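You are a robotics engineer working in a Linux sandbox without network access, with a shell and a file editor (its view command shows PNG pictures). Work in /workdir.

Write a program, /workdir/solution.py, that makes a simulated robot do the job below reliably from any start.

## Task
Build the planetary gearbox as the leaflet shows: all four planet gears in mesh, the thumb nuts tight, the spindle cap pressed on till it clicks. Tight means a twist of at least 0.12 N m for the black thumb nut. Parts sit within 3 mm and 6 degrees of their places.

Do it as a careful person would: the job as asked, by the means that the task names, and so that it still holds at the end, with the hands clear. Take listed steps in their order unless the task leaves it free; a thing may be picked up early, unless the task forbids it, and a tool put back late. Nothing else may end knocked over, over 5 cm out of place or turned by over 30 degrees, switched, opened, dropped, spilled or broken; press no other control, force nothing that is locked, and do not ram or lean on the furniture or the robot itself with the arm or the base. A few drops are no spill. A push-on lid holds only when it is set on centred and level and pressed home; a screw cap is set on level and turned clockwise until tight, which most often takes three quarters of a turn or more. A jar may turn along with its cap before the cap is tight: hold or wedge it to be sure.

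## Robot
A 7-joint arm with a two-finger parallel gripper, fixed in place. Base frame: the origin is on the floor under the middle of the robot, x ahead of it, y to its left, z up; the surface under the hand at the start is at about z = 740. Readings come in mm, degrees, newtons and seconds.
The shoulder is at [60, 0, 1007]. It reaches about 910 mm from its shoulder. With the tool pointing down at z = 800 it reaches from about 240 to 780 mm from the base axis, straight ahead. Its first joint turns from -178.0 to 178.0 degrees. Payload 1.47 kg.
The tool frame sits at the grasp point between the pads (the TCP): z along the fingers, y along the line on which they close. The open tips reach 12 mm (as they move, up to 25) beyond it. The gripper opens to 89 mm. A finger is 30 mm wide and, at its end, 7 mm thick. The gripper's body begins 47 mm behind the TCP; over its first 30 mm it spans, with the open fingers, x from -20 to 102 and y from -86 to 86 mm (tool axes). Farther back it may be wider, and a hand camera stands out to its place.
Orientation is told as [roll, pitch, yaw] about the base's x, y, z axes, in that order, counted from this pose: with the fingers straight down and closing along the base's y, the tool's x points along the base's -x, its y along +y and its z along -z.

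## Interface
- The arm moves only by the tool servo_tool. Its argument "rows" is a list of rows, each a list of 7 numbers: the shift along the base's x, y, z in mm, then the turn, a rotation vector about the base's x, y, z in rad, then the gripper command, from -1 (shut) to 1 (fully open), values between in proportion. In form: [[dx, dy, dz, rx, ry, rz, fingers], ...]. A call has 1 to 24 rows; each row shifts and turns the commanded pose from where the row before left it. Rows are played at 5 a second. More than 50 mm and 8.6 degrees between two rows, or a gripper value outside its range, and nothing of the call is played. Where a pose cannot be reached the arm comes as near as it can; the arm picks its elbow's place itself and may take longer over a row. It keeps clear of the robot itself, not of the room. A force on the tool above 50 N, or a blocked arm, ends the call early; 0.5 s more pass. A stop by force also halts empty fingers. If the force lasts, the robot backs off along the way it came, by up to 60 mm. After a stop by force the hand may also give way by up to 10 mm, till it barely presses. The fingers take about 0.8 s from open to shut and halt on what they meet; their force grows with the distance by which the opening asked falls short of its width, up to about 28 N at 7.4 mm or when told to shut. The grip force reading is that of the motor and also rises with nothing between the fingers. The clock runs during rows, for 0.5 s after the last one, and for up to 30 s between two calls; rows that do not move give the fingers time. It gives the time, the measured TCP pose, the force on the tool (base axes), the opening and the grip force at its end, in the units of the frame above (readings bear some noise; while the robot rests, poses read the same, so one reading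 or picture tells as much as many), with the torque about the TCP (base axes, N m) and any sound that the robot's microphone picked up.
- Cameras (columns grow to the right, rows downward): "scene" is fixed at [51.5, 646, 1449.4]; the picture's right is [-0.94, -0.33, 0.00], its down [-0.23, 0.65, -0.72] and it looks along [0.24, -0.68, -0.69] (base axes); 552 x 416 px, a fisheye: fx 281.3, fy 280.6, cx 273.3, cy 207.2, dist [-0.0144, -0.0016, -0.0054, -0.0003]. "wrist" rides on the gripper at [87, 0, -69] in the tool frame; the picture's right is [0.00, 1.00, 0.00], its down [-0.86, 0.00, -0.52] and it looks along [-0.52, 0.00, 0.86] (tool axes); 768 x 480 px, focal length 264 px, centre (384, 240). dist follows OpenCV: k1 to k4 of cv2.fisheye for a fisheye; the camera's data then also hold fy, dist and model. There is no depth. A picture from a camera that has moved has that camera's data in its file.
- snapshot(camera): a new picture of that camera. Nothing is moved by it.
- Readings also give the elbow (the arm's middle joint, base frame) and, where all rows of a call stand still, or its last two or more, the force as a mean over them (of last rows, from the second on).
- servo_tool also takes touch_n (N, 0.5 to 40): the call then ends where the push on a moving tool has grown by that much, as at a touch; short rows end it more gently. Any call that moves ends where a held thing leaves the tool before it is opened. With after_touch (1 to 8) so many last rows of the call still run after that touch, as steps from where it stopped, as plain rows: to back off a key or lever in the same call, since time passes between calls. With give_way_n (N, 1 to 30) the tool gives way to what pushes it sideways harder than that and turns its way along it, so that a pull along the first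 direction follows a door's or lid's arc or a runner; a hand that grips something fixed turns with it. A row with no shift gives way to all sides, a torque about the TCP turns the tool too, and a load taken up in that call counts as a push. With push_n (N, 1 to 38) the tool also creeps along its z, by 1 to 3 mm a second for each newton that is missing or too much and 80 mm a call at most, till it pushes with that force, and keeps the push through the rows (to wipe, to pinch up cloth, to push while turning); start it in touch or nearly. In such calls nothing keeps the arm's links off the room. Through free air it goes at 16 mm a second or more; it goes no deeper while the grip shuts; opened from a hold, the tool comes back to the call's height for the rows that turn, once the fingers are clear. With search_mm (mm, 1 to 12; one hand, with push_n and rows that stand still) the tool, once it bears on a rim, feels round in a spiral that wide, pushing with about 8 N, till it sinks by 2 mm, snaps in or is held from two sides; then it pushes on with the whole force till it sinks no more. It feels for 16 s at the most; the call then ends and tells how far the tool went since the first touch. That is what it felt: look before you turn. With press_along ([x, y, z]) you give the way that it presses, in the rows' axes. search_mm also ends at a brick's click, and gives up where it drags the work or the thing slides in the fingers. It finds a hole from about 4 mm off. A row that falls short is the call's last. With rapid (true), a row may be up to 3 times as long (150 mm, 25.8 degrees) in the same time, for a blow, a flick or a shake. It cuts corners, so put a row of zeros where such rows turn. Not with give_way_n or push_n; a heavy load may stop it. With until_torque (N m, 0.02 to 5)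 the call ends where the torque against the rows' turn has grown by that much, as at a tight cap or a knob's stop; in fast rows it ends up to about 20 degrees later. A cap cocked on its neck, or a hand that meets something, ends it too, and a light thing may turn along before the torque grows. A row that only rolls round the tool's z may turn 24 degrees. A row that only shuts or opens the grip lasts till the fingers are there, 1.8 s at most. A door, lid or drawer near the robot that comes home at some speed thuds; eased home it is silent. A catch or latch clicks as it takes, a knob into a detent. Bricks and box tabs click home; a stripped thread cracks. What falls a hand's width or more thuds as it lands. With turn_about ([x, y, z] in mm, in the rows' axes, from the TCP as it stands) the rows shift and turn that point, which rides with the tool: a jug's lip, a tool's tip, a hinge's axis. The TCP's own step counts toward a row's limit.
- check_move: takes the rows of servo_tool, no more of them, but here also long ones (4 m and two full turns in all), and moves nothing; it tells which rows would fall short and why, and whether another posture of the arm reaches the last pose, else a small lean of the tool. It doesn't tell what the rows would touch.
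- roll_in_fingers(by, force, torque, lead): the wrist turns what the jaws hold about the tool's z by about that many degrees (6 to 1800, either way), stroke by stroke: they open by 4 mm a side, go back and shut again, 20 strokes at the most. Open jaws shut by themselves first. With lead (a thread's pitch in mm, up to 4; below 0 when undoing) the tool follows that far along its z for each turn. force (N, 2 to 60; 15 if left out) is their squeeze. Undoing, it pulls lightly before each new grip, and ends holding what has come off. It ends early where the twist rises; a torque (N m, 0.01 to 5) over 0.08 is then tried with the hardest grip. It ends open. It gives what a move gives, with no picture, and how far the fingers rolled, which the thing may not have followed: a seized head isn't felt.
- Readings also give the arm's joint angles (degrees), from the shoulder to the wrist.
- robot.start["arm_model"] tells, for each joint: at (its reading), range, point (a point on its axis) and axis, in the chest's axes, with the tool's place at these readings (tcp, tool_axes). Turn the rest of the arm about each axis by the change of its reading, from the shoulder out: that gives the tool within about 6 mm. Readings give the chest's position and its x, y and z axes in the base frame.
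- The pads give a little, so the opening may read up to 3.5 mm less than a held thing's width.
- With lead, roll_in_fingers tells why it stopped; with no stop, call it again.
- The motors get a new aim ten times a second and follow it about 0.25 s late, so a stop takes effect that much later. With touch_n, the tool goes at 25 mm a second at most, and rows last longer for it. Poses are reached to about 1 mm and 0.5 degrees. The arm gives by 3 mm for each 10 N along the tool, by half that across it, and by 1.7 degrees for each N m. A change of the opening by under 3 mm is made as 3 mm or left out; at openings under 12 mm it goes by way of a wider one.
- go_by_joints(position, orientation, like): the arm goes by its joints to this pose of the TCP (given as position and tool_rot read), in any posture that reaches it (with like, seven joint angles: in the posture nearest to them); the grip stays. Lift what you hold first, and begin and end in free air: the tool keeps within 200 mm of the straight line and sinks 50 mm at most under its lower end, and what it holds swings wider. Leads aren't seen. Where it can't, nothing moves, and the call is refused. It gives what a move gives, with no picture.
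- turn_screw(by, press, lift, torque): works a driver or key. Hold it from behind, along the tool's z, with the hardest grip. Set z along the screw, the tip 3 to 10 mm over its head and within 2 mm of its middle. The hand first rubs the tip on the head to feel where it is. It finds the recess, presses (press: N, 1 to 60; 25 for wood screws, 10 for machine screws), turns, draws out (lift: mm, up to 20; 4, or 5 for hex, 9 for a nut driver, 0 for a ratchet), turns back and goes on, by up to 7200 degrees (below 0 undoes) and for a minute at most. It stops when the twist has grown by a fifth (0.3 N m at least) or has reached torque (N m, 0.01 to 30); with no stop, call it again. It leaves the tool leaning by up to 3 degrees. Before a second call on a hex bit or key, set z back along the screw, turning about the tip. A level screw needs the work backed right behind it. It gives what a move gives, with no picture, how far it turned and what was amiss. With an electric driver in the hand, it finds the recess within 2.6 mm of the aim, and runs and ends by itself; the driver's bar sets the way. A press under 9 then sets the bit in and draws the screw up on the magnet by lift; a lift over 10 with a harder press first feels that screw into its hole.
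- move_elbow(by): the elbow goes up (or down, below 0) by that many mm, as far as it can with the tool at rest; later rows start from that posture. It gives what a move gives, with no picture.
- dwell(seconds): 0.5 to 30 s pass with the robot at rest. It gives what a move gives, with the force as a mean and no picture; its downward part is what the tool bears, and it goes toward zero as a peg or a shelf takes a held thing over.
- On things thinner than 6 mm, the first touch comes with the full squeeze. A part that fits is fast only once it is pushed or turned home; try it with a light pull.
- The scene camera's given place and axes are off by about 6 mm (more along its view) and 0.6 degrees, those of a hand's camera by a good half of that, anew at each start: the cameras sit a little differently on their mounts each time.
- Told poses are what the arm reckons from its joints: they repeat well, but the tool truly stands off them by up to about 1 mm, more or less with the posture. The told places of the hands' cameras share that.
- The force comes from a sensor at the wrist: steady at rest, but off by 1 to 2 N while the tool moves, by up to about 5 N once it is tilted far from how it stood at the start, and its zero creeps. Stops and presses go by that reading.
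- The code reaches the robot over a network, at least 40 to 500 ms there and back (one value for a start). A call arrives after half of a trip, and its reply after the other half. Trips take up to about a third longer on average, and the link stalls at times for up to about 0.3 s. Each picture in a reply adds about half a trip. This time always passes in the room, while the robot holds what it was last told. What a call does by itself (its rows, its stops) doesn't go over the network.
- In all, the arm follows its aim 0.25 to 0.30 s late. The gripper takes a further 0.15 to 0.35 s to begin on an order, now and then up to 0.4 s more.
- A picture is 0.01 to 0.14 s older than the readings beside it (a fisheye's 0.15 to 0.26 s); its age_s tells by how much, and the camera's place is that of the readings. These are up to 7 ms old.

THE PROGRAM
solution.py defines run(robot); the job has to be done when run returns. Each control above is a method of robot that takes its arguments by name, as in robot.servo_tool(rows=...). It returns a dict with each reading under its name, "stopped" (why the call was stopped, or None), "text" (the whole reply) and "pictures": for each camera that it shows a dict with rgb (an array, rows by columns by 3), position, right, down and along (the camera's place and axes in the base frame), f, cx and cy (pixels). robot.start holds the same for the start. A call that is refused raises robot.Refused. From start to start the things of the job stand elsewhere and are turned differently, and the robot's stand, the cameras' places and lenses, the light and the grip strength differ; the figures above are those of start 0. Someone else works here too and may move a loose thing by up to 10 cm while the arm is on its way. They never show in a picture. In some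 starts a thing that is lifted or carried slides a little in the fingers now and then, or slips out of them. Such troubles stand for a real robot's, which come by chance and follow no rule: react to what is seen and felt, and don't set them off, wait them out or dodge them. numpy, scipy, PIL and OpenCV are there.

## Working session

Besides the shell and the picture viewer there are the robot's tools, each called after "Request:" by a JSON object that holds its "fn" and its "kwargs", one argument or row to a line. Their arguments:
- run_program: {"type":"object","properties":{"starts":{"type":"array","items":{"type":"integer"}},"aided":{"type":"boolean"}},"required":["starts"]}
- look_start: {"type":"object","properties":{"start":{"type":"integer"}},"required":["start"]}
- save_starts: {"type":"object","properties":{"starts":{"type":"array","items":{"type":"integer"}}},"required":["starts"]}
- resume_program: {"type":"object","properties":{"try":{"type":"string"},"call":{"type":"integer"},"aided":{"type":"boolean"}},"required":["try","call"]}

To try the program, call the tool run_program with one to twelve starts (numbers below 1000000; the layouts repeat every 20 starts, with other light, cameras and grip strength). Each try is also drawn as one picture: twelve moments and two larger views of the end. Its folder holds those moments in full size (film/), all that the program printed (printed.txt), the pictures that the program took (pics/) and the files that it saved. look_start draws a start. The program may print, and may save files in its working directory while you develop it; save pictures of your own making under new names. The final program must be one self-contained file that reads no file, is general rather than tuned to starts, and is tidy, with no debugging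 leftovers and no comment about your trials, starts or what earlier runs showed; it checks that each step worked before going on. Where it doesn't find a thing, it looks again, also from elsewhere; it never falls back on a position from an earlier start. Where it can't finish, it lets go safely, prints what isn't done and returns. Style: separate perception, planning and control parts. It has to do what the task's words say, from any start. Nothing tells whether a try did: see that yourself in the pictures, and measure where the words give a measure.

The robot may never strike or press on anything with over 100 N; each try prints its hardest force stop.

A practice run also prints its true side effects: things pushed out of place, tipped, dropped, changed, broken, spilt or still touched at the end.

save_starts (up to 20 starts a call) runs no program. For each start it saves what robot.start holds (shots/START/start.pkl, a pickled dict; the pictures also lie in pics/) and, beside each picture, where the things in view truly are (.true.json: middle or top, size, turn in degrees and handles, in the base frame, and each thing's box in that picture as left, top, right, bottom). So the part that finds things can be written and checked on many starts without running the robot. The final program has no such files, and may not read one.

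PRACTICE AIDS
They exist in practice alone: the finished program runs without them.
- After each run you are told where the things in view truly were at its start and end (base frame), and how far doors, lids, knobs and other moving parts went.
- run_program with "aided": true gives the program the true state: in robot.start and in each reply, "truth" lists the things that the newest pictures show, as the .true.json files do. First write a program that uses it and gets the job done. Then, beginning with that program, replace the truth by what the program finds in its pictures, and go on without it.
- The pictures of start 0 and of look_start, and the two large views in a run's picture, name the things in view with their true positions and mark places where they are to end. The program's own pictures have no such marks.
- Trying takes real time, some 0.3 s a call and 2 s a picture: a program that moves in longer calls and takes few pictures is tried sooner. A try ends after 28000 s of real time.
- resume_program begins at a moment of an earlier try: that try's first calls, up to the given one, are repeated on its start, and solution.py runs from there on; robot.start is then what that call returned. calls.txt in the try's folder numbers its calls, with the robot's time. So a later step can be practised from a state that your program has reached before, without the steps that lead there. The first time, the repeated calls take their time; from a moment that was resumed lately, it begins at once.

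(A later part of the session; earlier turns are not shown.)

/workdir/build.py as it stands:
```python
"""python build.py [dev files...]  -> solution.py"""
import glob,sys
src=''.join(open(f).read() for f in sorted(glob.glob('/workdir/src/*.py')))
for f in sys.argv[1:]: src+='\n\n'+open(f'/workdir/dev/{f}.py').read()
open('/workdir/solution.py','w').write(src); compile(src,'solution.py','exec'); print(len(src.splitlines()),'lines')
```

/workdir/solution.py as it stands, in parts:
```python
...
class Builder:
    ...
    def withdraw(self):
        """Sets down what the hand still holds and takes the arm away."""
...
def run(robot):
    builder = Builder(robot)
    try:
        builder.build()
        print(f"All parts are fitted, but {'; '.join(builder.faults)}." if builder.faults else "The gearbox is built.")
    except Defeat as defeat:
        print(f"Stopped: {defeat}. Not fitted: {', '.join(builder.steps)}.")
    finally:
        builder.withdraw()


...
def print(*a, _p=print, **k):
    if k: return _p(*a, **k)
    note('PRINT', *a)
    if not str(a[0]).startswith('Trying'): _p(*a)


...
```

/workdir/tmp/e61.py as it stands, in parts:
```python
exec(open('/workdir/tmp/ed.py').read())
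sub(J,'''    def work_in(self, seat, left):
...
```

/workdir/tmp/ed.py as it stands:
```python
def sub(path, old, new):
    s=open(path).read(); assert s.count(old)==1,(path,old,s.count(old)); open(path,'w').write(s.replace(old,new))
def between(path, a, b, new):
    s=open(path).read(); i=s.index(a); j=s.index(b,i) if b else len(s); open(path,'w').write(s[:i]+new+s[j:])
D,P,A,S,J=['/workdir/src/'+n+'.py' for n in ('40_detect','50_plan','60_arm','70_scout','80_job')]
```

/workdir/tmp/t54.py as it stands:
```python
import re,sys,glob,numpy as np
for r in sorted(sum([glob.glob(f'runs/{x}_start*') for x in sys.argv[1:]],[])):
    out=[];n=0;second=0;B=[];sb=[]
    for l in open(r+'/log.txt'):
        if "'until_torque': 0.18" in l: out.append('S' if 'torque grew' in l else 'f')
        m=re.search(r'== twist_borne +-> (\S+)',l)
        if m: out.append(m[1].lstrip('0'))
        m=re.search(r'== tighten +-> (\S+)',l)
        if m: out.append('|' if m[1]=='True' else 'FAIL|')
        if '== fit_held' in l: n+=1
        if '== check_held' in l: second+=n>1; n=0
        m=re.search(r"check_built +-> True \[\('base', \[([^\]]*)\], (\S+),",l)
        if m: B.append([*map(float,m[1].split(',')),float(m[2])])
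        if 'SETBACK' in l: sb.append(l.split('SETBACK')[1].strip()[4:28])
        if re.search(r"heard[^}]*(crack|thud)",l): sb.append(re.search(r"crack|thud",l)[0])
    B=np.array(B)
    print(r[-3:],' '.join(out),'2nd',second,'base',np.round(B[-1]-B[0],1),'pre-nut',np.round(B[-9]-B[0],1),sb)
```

```bash
cd /workdir && cat src/50_plan.py
```

```text
# =============================================================================
# Planning: reach, clearance, routes and grips
# =============================================================================

class Linkage:
    """The arm's joints, to tell which tool poses it reaches with its elbow up."""

    def __init__(self, start):
        model = start["arm_model"]
        chest = Pose(start["chest position"], np.transpose(start["chest axes"]))
        self.rest, self.limits = np.array(model["at"]), np.array(model["range"])
        self.points, self.axes = chest(model["point"]), unit(model["axis"]) @ chest.R.T
        self.tool = chest @ Pose(model["tcp"], Rotation.from_matrix(np.transpose(model["tool_axes"])).as_matrix())
        self.shoulder = self.points[1]

    def forward(self, joints):
        turns = Rotation.from_rotvec(self.axes * np.radians(joints - self.rest)[:, None]).as_matrix()
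        moved, points, axes = Pose(), [], []
        for point, axis, rotation in zip(self.points, self.axes, turns):
            points.append(moved(point))
            axes.append(moved.R @ axis)
            moved = moved @ Pose(point - rotation @ point, rotation)
        return moved @ self.tool, np.array(points), np.array(axes)

    def bearing(self, point):
        return heading(point - self.shoulder)

    def distance(self, point):
        return np.linalg.norm((point - self.shoulder)[:2])

    def attitude(self, tool):
        """The tool's lean (a rotation vector) and the side of its camera, both seen from the shoulder."""
        local = turn(UP, -self.bearing(tool.p)) @ tool.R
        lean = swing(-UP, local[:, 2])
        return turn_vector(lean), heading(lean.T @ local[:, 0])

    def posed(self, point, side, lean=(0, 0, 0)):
        return Pose(point, turn(UP, self.bearing(point)) @ Rotation.from_rotvec(lean).as_matrix() @ tool_down(side))

    def posture(self, tool):
        """The joint angles for this tool pose, or None if it is out of easy reach."""
        if np.linalg.norm(tool([0, 0, -247]) - self.shoulder) > 722:
            return None
        joints = np.array([self.bearing(tool.p), 10, 0, 100, 0, 80, -self.attitude(tool)[1]])
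        free = [0, 1, 3, 4, 5, 6]
        for _ in range(40):
            reached, points, axes = self.forward(joints)
            error = reached.step_to(tool) * [1, 1, 1, 300, 300, 300]
            if np.linalg.norm(error) < 0.5:
                wrist = points[5] - self.shoulder
                inside = np.all((joints > self.limits[:, 0] + 12) & (joints < self.limits[:, 1] - 12))
                clear = np.linalg.norm(wrist[:2]) > 170 and points[5, 2] > BOARD_Z + 75
                return joints if inside and clear and np.linalg.norm(wrist) < 642 else None
            jacobian = np.c_[np.cross(axes, reached.p - points), 300 * axes][free].T
            step = np.degrees(np.linalg.solve(jacobian.T @ jacobian + 100 * np.eye(6), jacobian.T @ error))
            joints[free] += step * min(1, 20 / np.abs(step).max())
        return None

    def within_reach(self, tool):
        """This pose, drawn in towards the shoulder as far as the arm's length demands."""
        outward = towards(self.bearing(tool.p))
        for _ in range(80):
            wrist = tool([0, 0, -247]) - self.shoulder
            across = wrist - tool.axis * (wrist @ tool.axis)
            if np.linalg.norm(wrist - 76 * unit(across)) < 643:
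                break
            tool = tool.shifted(-2 * outward)
        return tool


class Relief:
    """How high things stand within `margin` of each spot of the table, and at least `floor`."""

    CELL, CELLS, CORNER = 4.0, 500, np.array([-700.0, -1000.0])

    def __init__(self, things, floor, margin):
        heights = np.full((self.CELLS, self.CELLS), floor, np.float32)
        for thing in things:
            np.maximum.at(heights, self.cells(thing.skin), thing.skin[:, 2])
        self.heights = cv2.dilate(heights, disc(2 * margin / self.CELL))

    def cells(self, points):
        cells = np.clip((points[..., :2] - self.CORNER) / self.CELL, 0, self.CELLS - 1).astype(int)
        return cells[..., 0], cells[..., 1]

    def at(self, points):
        return self.heights[self.cells(points)]


class Bench:
    """What is known to stand on the table."""

    LEAFLET_LEAN, LEAFLET_TOP = 0.3, TABLE_Z + LEAFLET_HEIGHT + 10

    def __init__(self):
        self.built, self.loose, self.boards, self.leaflet = [], [], [], None
        self.pedestals = []  # the bearing as it was first found, in place of the pedestal that it leaves behind
        self.strays = []  # lost things, where they were last known to be
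        self.caution = 0.0  # how much higher than usual the hand travels

    @property
    def things(self):
        return self.built + self.loose

    @property
    def base(self):
        return self.built[0]

    @property
    def area(self):
        """An outline round the boards, with room for the second one if only one was found."""
        return hull(*self.boards) if len(self.boards) > 1 else circle(480, self.boards[0].mean(0))

    def move_base(self, base):
        """Takes the base, and all that is fitted to it, to a new pose."""
        change = base.pose @ self.base.pose.inverse()
        self.built = [thing.at(change @ thing.pose) for thing in self.built]

    def fitted(self, kind):
        return [thing for thing in self.built if thing.kind == kind]

    def ground(self, points, margin=0.0):
        height = np.full(np.shape(points)[:-1], TABLE_Z)
        for board in self.boards:
            height[outside(board, points) < margin] = BOARD_Z
        return height

    def leaflet_gap(self, tool, opening):
        if self.leaflet is None:
            return np.inf
        corners = tool(box_corners(hand_boxes(opening)).reshape(-1, 3))
        gaps = outside(self.leaflet, corners) + self.LEAFLET_LEAN * (corners[:, 2] - TABLE_Z)
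        return np.maximum(gaps, corners[:, 2] - self.LEAFLET_TOP).min()

    def clearance(self, tool, opening, skip=None):
        """The hand's least distance from anything, up to 6 mm; its bulky parts are given a margin."""
        fingers, bulk = finger_boxes(opening), np.vstack([PALM, CAMERA_HOUSING]) + [[-2], [2]]
        boxes = np.vstack([fingers, bulk])
        corners = tool(box_corners(boxes).reshape(-1, 3))
        tips = tool(np.linspace(*box_corners(fingers[::len(FINGER)])[:, [[1, 3], [5, 7]]].swapaxes(0, 1), 7))
        lowest = np.vstack([corners, tips.reshape(-1, 3)])
        least = min(6.0, self.leaflet_gap(tool, opening) - 8, (lowest[:, 2] - self.ground(lowest, 3)).min() + 1)
        local = tool.inverse()
        for thing in self.things:
            if thing is not skip and least > 0:
                bound = np.hypot(thing.shape.radius, thing.shape.height / 2) + 6
                near = boxes[[box_distance(box[None], local(thing.middle[None]))[0] < bound for box in boxes]]
                points = thing.skin[thing.skin[:, 2] > corners[:, 2].min() - 6]
                if len(near) and len(points):
                    least = min(least, box_distance(near, local(points)).min())
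        return least

    def safe_heights(self, tools, opening, held=None):
        """For each pose, the lowest height of the tool at which it passes over what stands near.

        A part is carried so low that it would just fall clear of the fingers, and not tumble; its far ends may sag.
        """
        points, floor, margin = box_points(hand_boxes(opening)), BOARD_Z + 34, 44
        gaps = np.full(len(points), 8.0 if held else 12.0)
        if held:
            points, margin = np.vstack([points, held.skin]), 16
            floor = BOARD_Z + max(tip_depth(opening) - held.skin[:, 2].min() - 5, 0)
            gaps = np.r_[gaps, 7 + 0.13 * np.linalg.norm(held.skin[:, :2], axis=1)]
        relief = Relief(self.things + self.pedestals + self.strays, floor, margin)
        return np.array([(relief.at(tool(points)) + gaps - points @ tool.R[2]).max() for tool in tools]) + self.caution

    def headroom(self, tool, opening, held=None):
        return max(self.safe_heights([tool], opening, held)[0] - tool.p[2], 0.0)

    def hazard(self, spots, radius):
        """How badly a round part would fare if it fell at these spots: on a step, or near the edge of the table."""
        steps = Relief(self.things + self.pedestals, BOARD_Z, radius + 20).at(spots) - BOARD_Z
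        rims = np.any([np.abs(outside(board, spots)) < radius for board in self.boards], 0)
        remoteness = np.clip(outside(self.area, spots) / 40 + 3, 1, 5)
        return (0.25 + np.maximum(np.minimum(steps / 10, 1.5), rims)) * remoteness


def clear_of_leaflet(bench, tool, opening):
    for _ in range(20):
        if bench.leaflet_gap(tool, opening) > 20:
            break
        tool = tool.shifted(8 * unit(np.r_[tool.p[:2] - bench.leaflet.mean(0), 0]))
    return tool


def safest_bend(linkage, bench, start, goal, radius):
    """The spot by way of which a round part is best carried from one spot to another."""
    middle = (start[:2] + goal[:2]) / 2
    bends = middle + 20 * (np.indices((17, 17)).reshape(2, -1).T - 8)
    reach = np.linalg.norm(bends - linkage.shoulder[:2], axis=1)
    bends = np.vstack([middle, bends[(outside(bench.area, bends) < -20) & (reach > 300) & (reach < 720)]])
    risks = sum(bench.hazard(np.linspace(end[:2], bends, 40), radius).mean(0) * np.linalg.norm(bends - end[:2], axis=1)
                for end in (start, goal))
    return bends[risks.argmin()]


def route(linkage, bench, start, goal, opening, held=None):
    """Waypoints over everything on the table.

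    The wrist never turns through its stop, and a leaning tool is set upright on the way, so that it cannot flip.
    """
    def knot_at(pose):
        lean, side = linkage.attitude(pose)
        return np.r_[pose.p, np.degrees(lean), side]

    first, last = knot_at(start), knot_at(goal)
    upright, knots = np.array([1, 1, 1, 0, 0, 0, 1]), [first, last]
    carried = held is not None and np.linalg.norm((last - first)[:2]) > 40
    if np.linalg.norm(last - first) > 40:
        knots = [first, *(knot * upright for knot in knots if np.linalg.norm(knot[3:6]) > 14), last]
    if carried and held.shape.radius < 20:
        bend = np.r_[safest_bend(linkage, bench, first, last, held.shape.radius), ((first + last) / 2 * upright)[2:]]
        knots.insert(1 + (np.linalg.norm(first[3:6]) > 14), bend)
    way = [start]
    for first, last in zip(knots, knots[1:]):
        change = last - first
        count = int(max(np.linalg.norm(change[:3]) / (16 if held else 40), np.linalg.norm(change[3:]) / 7.5)) + 1
        for share in np.arange(1, count + 1) / count:
            point, lean, side = np.split(first + share * change, [3, 6])
            if share < 1:
                point = point + towards(linkage.bearing(point)) * max(0, 250 - linkage.distance(point))
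            way.append(linkage.posed(point, side[0], np.radians(lean)))
    heights = ndimage.maximum_filter1d(bench.safe_heights(way, opening, held), 3)
    if not carried:
        heights = np.maximum(heights, [pose.p[2] for pose in way])
    way = [linkage.within_reach(Pose([*pose.p[:2], height], pose.R)) for pose, height in zip(way, heights)]
    return [way[0], *(clear_of_leaflet(bench, pose, opening) for pose in way[1:-1]), way[-1], goal]


class Handle:
    """A place to take a part: its middle, its width and top, and the height that the fingertips stay above."""

    def __init__(self, width, floor, top, centre=(0, 0), sides=range(0, 360, 15), offsets=(0, 4, -4), cost=0.0):
        self.width, self.floor, self.top, self.centre = width, floor, top, np.r_[centre[:2], 0.0]
        self.sides, self.offsets, self.cost = sides, offsets, cost


class Grip:
    """The tool's pose in the frame of a part, and the width between the pads."""

    SLACK = 9.0

    def __init__(self, pose, width, cost):
        self.pose, self.width, self.cost = pose, width, cost

    @property
    def opening(self):
        return self.width + self.SLACK


HANDLES = {
    "bearing": [Handle(21.6, 1.2, 7, offsets=(0,))],
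    "carrier": [Handle(60, 0.8, 6, offsets=(0, 6, -6))],
    "ring": [handle for stud in STUDS for handle in (
        Handle(17, 14, 38.6, stud, [heading(-stud)], (-9,)),
        Handle(17, 28, 38.6, stud, [heading(stud) + 90, heading(stud) - 90], (0,), cost=1.5),
        Handle(17, 14, 38.6, stud, [heading(stud)], (9,), cost=2.5))],
    "sun": [Handle(18, 20.5, 33.8)],
    "planet": [Handle(13.8, 15, 22.7, offsets=(0, 3, -3, 6, -6))],
    "bracket": [handle for stud in STUDS for handle in (
        Handle(19.2, 1.2, 7.5, 35 * unit(stud), [heading(-stud)], (0,)),
        Handle(19.2, 1.2, 7.5, 35 * unit(stud), [heading(stud)], (0,), cost=2),
        Handle(19.2, 1.2, 7.5, 50 * unit(stud), [heading(-stud)], (0,), cost=2))],
    "nut": [Handle(24.3, 4, 14, offsets=(0, 5, -5)), Handle(24.3, 7.5, 14, offsets=(0, 5, -5), cost=0.5)],
    "crank": [Handle(26, 1.2, 8, sides=(0, 180), offsets=(0, 6, -6))],
    "cap": [Handle(17.9, 4, 13)],
}

# The width and the middle of each round section at which a part may be taken askew.
WAISTS = {"planet": [(27.6, 7 * UP)], "sun": [(18, 25 * UP), (18, 31 * UP), (27.6, 7 * UP)], "cap": [(17.9, 7 * UP)],
          "nut": [(24.3, 9.7 * UP), (24.3, 6 * UP)], "bearing": [(21.6, 3.5 * UP)], "carrier": [(60, 3 * UP)],
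          "crank": [(15, (30, 0, 21)), (15, (30, 0, 27))]}

# The tilt from which a part still falls back upright.
STEADY = {"planet": 40, "sun": 25, "nut": 15, "cap": 25, "bearing": 40, "carrier": 40, "crank": 20}


def widest_between_pads(shape, tool, width):
    """The width of what comes between the pads when they shut on a part, all in the part's frame."""
    x, y, z = tool.inverse()(shape.skin).T
    return 2 * np.abs(y[(np.abs(x) < 16) & (z < tip_depth(width) + 1)]).max(initial=0)


def upright_grips(kind):
    """Grips with the tool along the part's axis or leaning a little, and dearer ones that lean more to reach far."""
    shape = SHAPES[kind]
    for handle, lean in product(HANDLES[kind], (0, 6, -6, 12, -12, 20, -20, 30, -30)):
        for side in handle.sides:
            axes = tool_down(side) @ turn([0, 1, 0], lean)
            steep, slope = abs(lean) > 12, axes[2, 0]
            for offset in handle.offsets + (11 * np.sign(slope),) * steep:
                bite = handle.floor + 15 * abs(slope) - offset * slope
                pose = Pose(handle.centre + bite * UP + axes @ [offset, 0, -tip_depth(handle.width)], axes)
                if handle.top - bite > 3.3 - 0.5 * steep and not (
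                        steep and widest_between_pads(shape, pose, handle.width) > handle.width + 1.4):
                    yield Grip(pose, handle.width, handle.cost + abs(lean) / 3 + abs(offset) / 15 + 12 * steep)


def fit_for_seating(kind, grip):
    """Whether a part may go to its seat in this grip; a small one is rather set down and taken anew."""
    return angle_between(grip.pose.axis, -UP) < (19 if SHAPES[kind].radius < 20 else 36)


def askew_grips(part):
    """Grips across a waist of a part, with the tool within about 30 degrees of straight down."""
    down = part.pose.R.T @ -UP
    choices = [tool_down(side) @ turn([0, 1, 0], lean)
               for side in heading(down) + np.arange(0, 360, 15) for lean in range(-175, 181, 5)]
    choices = [axes for axes in choices if axes[:, 2] @ down > 0.85]
    bites = (0, 9), (0, 6), (5, 6), (-5, 6), (9, 5), (-9, 5), (0, 3)
    for (width, middle), axes, (offset, bite) in product(WAISTS.get(part.kind, ()), choices, bites):
        pose = Pose(middle + axes @ [offset, 0, bite - tip_depth(width)], axes)
        if widest_between_pads(part.shape, pose, width) < width + 1.4:
            yield Grip(pose, width, 1 + abs(offset) / 9 + 4 * abs(axes[:, 1] @ down) + 4 * (bite < 5))


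class Planner:
    """Chooses where to look from, how to take a part and how to put it down."""

    LYING_COST = 25.0

    def __init__(self, linkage, bench):
        self.linkage, self.bench = linkage, bench
        self.failed = []  # tool poses at which a part could not be taken

    def lookout(self, bearing, lean):
        """A tool pose high over the table, leaning outwards."""
        point = np.r_[self.linkage.shoulder[:2], TABLE_Z + 350] + 480 * towards(bearing)
        return self.linkage.posed(point, 0, np.radians([0, -lean, 0]))

    def viewpoint(self, spot, height, side=0.0, aside=0.0):
        """A tool pose from which the camera sees a spot from above, clear of the fingers."""
        tool = self.linkage.posed(np.r_[spot[:2], TABLE_Z + height], side) @ Pose([-25, aside, 0])
        tool = tool.shifted(self.bench.headroom(tool, FULL_OPENING) * UP)
        return self.linkage.within_reach(clear_of_leaflet(self.bench, tool, FULL_OPENING))

    def search_spots(self, near):
        """Spots that cover the boards and the table round them, beginning at `near`."""
        spots = near[:2] + 150 * (np.indices((13, 13)).reshape(2, -1).T - 6)
        spots = [spot for spot in spots[outside(self.bench.area, spots) < 130]
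                 if 250 < self.linkage.distance(np.r_[spot, 0]) < 780]
        return [near[:2], *sorted(spots, key=lambda spot: np.linalg.norm(spot - near[:2]) or np.inf)]

    def strain(self, tool):
        """A cost for wrist angles far from the middle of their range."""
        lean, side = self.linkage.attitude(tool)
        lean = np.degrees(np.linalg.norm(lean))
        return (side / 100) ** 2 + (lean / 35) ** 2 if abs(side) < 155 and lean < 66 else np.inf

    def reaches(self, tool):
        """Whether the arm gets there with its wrist clear of everything."""
        joints = self.linkage.posture(tool)
        if joints is None:
            return False
        wrist = self.linkage.forward(joints)[1][5]
        return all(np.linalg.norm(thing.middle - wrist) > 75 + thing.shape.radius for thing in self.bench.things)

    def tightness(self, tool, openings, retreat, skip=None):
        """A cost for a tight fit of the hand; infinite if it would touch something or is out of reach."""
        if not self.reaches(tool):
            return np.inf
        least = np.inf
        for pose, opening in [(tool, opening) for opening in openings] + [(tool.shifted(retreat / 2), openings[0])]:
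            least = min(least, self.bench.clearance(pose, opening, skip))
            if least < 0.4:
                return np.inf
        return 6 / least - 1 if self.reaches(tool.shifted(retreat)) else np.inf

    def best_grip(self, part, grips, onward, hope=lambda grip: 0.0):
        """The cheapest grip, or None; `onward` gives the cost of putting the part down, which is at least `hope`."""
        def first_cost(grip):
            tool = part.pose @ grip.pose
            repeated = sum(shift < 40 and angle < 25 for shift, angle in map(tool.gap_to, self.failed))
            return grip.cost + self.strain(tool) + 8 * repeated

        ranked = [(cost + hope(grip), cost, grip) for grip, cost in zip(grips, map(first_cost, grips))]
        best, least = None, 60.0
        for bound, cost, grip in sorted(ranked, key=lambda entry: entry[0]):
            if bound >= least:
                break
            tool = part.pose @ grip.pose
            if best is None or cost + onward(grip) < least:
                cost += self.tightness(tool, (grip.opening, grip.width), -30 * tool.axis, part)
                if cost < least and cost + onward(grip) < least:
                    best, least = grip, cost + onward(grip)
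        return best

    def seating(self, grip, seats, rise, known):
        """(cost, seat) for the best of a part's seats with this grip; `known` keeps what was worked out before."""
        best = np.inf, None
        for seat in seats:
            tool = seat @ grip.pose
            key = (grip.width, *np.round(np.r_[tool.p * 3, tool.R[:, 0] * 50, tool.axis * 50]).astype(int))
            if key not in known:
                known[key] = self.strain(tool), None
            strain, tightness = known[key]
            if strain < best[0]:
                if tightness is None:
                    tightness = self.tightness(tool, (grip.width + 7, grip.width), rise * UP)
                    known[key] = strain, tightness
                best = min(best, (strain + tightness, seat), key=lambda entry: entry[0])
        return best

    def direct_grip(self, part, seats, rise):
        """The best grip for taking a part straight to its seat, or None."""
        grips, known = [grip for grip in upright_grips(part.kind) if fit_for_seating(part.kind, grip)], {}
        return self.best_grip(part, grips, lambda grip: self.seating(grip, seats, rise, known)[0])

    def free_spots(self, part):
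        """Places on the boards with room to set a part down, the best first."""
        shares = np.indices((11, 11)).reshape(2, -1).T / 10
        spots = np.vstack([b[0] + shares @ [b[1] - b[0], b[3] - b[0]] for b in self.bench.boards])
        spots = spots[np.min([outside(board, spots) for board in self.bench.boards], 0) < -part.shape.radius - 15]
        room = np.min([np.linalg.norm(spots - thing.middle[:2], axis=1) - thing.shape.radius - part.shape.radius
                       for thing in self.bench.things + self.bench.pedestals if thing is not part], 0)
        cost = (0.15 * np.abs(np.linalg.norm(spots - self.linkage.shoulder[:2], axis=1) - 520)
                + 0.03 * np.linalg.norm(spots - part.middle[:2], axis=1) - np.minimum(room, 60))
        chosen = []
        for spot in spots[room > 8][np.argsort(cost[room > 8])]:
            if all(np.linalg.norm(spot - other[:2]) > 50 for other in chosen):
                chosen.append(np.r_[spot, BOARD_Z])
        return chosen[:5]

    def stances(self, part, grip):
        """(cost, pose over the origin) to release a part in: so that it comes to stand, or else to lie on its side."""
        steady, lean = STEADY.get(part.kind, 5), angle_between(grip.pose.axis, -UP)
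        tips = [(3 * (tip / steady) ** 2, tip) for tip in range(0, steady + 1, 5)]
        tips += [(self.LYING_COST, tip) for tip in (90, 100) if part.pose.tilt > 115]
        options = [(cost + ((lean - tip) / 35) ** 2, turn(np.cross(grip.pose.axis, -UP), tip))
                   for cost, tip in tips if 0 <= lean - tip + 1e-6 < 66]
        for cost, rotation in options + [(self.LYING_COST, part.pose.R)] * int(40 < part.pose.tilt <= 115):
            pose = Pose(-rotation @ [0, 0, part.shape.height / 2], rotation)
            foot = part.at(pose).foot
            drop = max(0, foot + 1.5 - (pose @ grip.pose)(box_corners(hand_boxes(grip.width)))[..., 2].min())
            if drop < 8:
                yield cost + drop / 2, pose.shifted((drop - foot) * UP)

    def unhandiness(self, part, lying):
        """A cost for being hard to take again: a lying part best points away from the robot, the crank across."""
        bearing = self.linkage.bearing(part.pose.p)
        if lying:
            return abs(wrap(heading(part.pose.axis) - bearing)) / 20
        return abs(wrap(part.pose.yaw - bearing - 90, 180)) / 20 if part.kind == "crank" else 0.0

    def resting(self, part, grip, spots):
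        """(cost, pose) for setting a part down on a free spot with this grip."""
        options = []
        for cost, stance in sorted(self.stances(part, grip), key=lambda entry: entry[0])[:3]:
            for rank, spot in enumerate(spots):
                for yaw in range(0, 360, 30):
                    pose = Pose.level(spot, yaw) @ stance
                    unhandy = self.unhandiness(part.at(pose), cost >= self.LYING_COST)
                    options.append((cost + rank / 4 + unhandy + self.strain(pose @ grip.pose) / 2, pose))
        for cost, pose in sorted(options, key=lambda entry: entry[0])[:60]:
            tool = pose @ grip.pose
            if cost < np.inf and self.tightness(tool, (grip.opening, grip.width), -30 * tool.axis, part) < 6:
                return cost, pose
        return np.inf, None

    def as_held(self, part, grip):
        """A pose on a free spot in which the tool points straight down, however the part sits in it."""
        spot = [*self.free_spots(part), np.r_[self.bench.boards[0].mean(0), BOARD_Z]][0]
        tool = self.linkage.posed(spot, 0)
        lowest = min(part.at(tool @ grip.pose.inverse()).foot, BOARD_Z - tip_depth(grip.width) - 1.5)
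        return tool.shifted((BOARD_Z - lowest) * UP) @ grip.pose.inverse()

    def restaging_grip(self, part):
        """The best grip for setting a part down upright or handier, or None."""
        spots, hopes, costs = self.free_spots(part), {}, {}

        def family(grip):
            """Grips that differ only by a turn about the part's axis are put down alike."""
            return grip.width, *np.round(np.r_[grip.pose.R[2] * 50, grip.pose.inverse().p]).astype(int)

        def hope(grip):
            if family(grip) not in hopes:
                hopes[family(grip)] = min((cost for cost, _ in self.stances(part, grip)), default=np.inf)
            return hopes[family(grip)]

        def onward(grip):
            if family(grip) not in costs:
                costs[family(grip)] = self.resting(part, grip, spots)[0]
            return costs[family(grip)]

        return self.best_grip(part, [*upright_grips(part.kind), *askew_grips(part)], onward, hope)
```

```bash
cd /workdir && cat > tmp/e62.py <<'E'
exec(open('/workdir/tmp/ed.py').read())
sub(J,'''    except Defeat as defeat:
        print(f"Stopped: {defeat}. Not fitted: {', '.join(builder.steps)}.")
    finally:
        builder.withdraw()''','''    except Exception as error:  # a Defeat, or anything unforeseen
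        print(f"Stopped: {error}. Not fitted: {', '.join(builder.steps)}.")
    builder.withdraw()''')
E
python tmp/e62.py && python build.py watch trace && python -c "import ast;ast.parse(open('solution.py').read())" && awk 'length>120' src/*.py | head
```

```text
2278 lines
```

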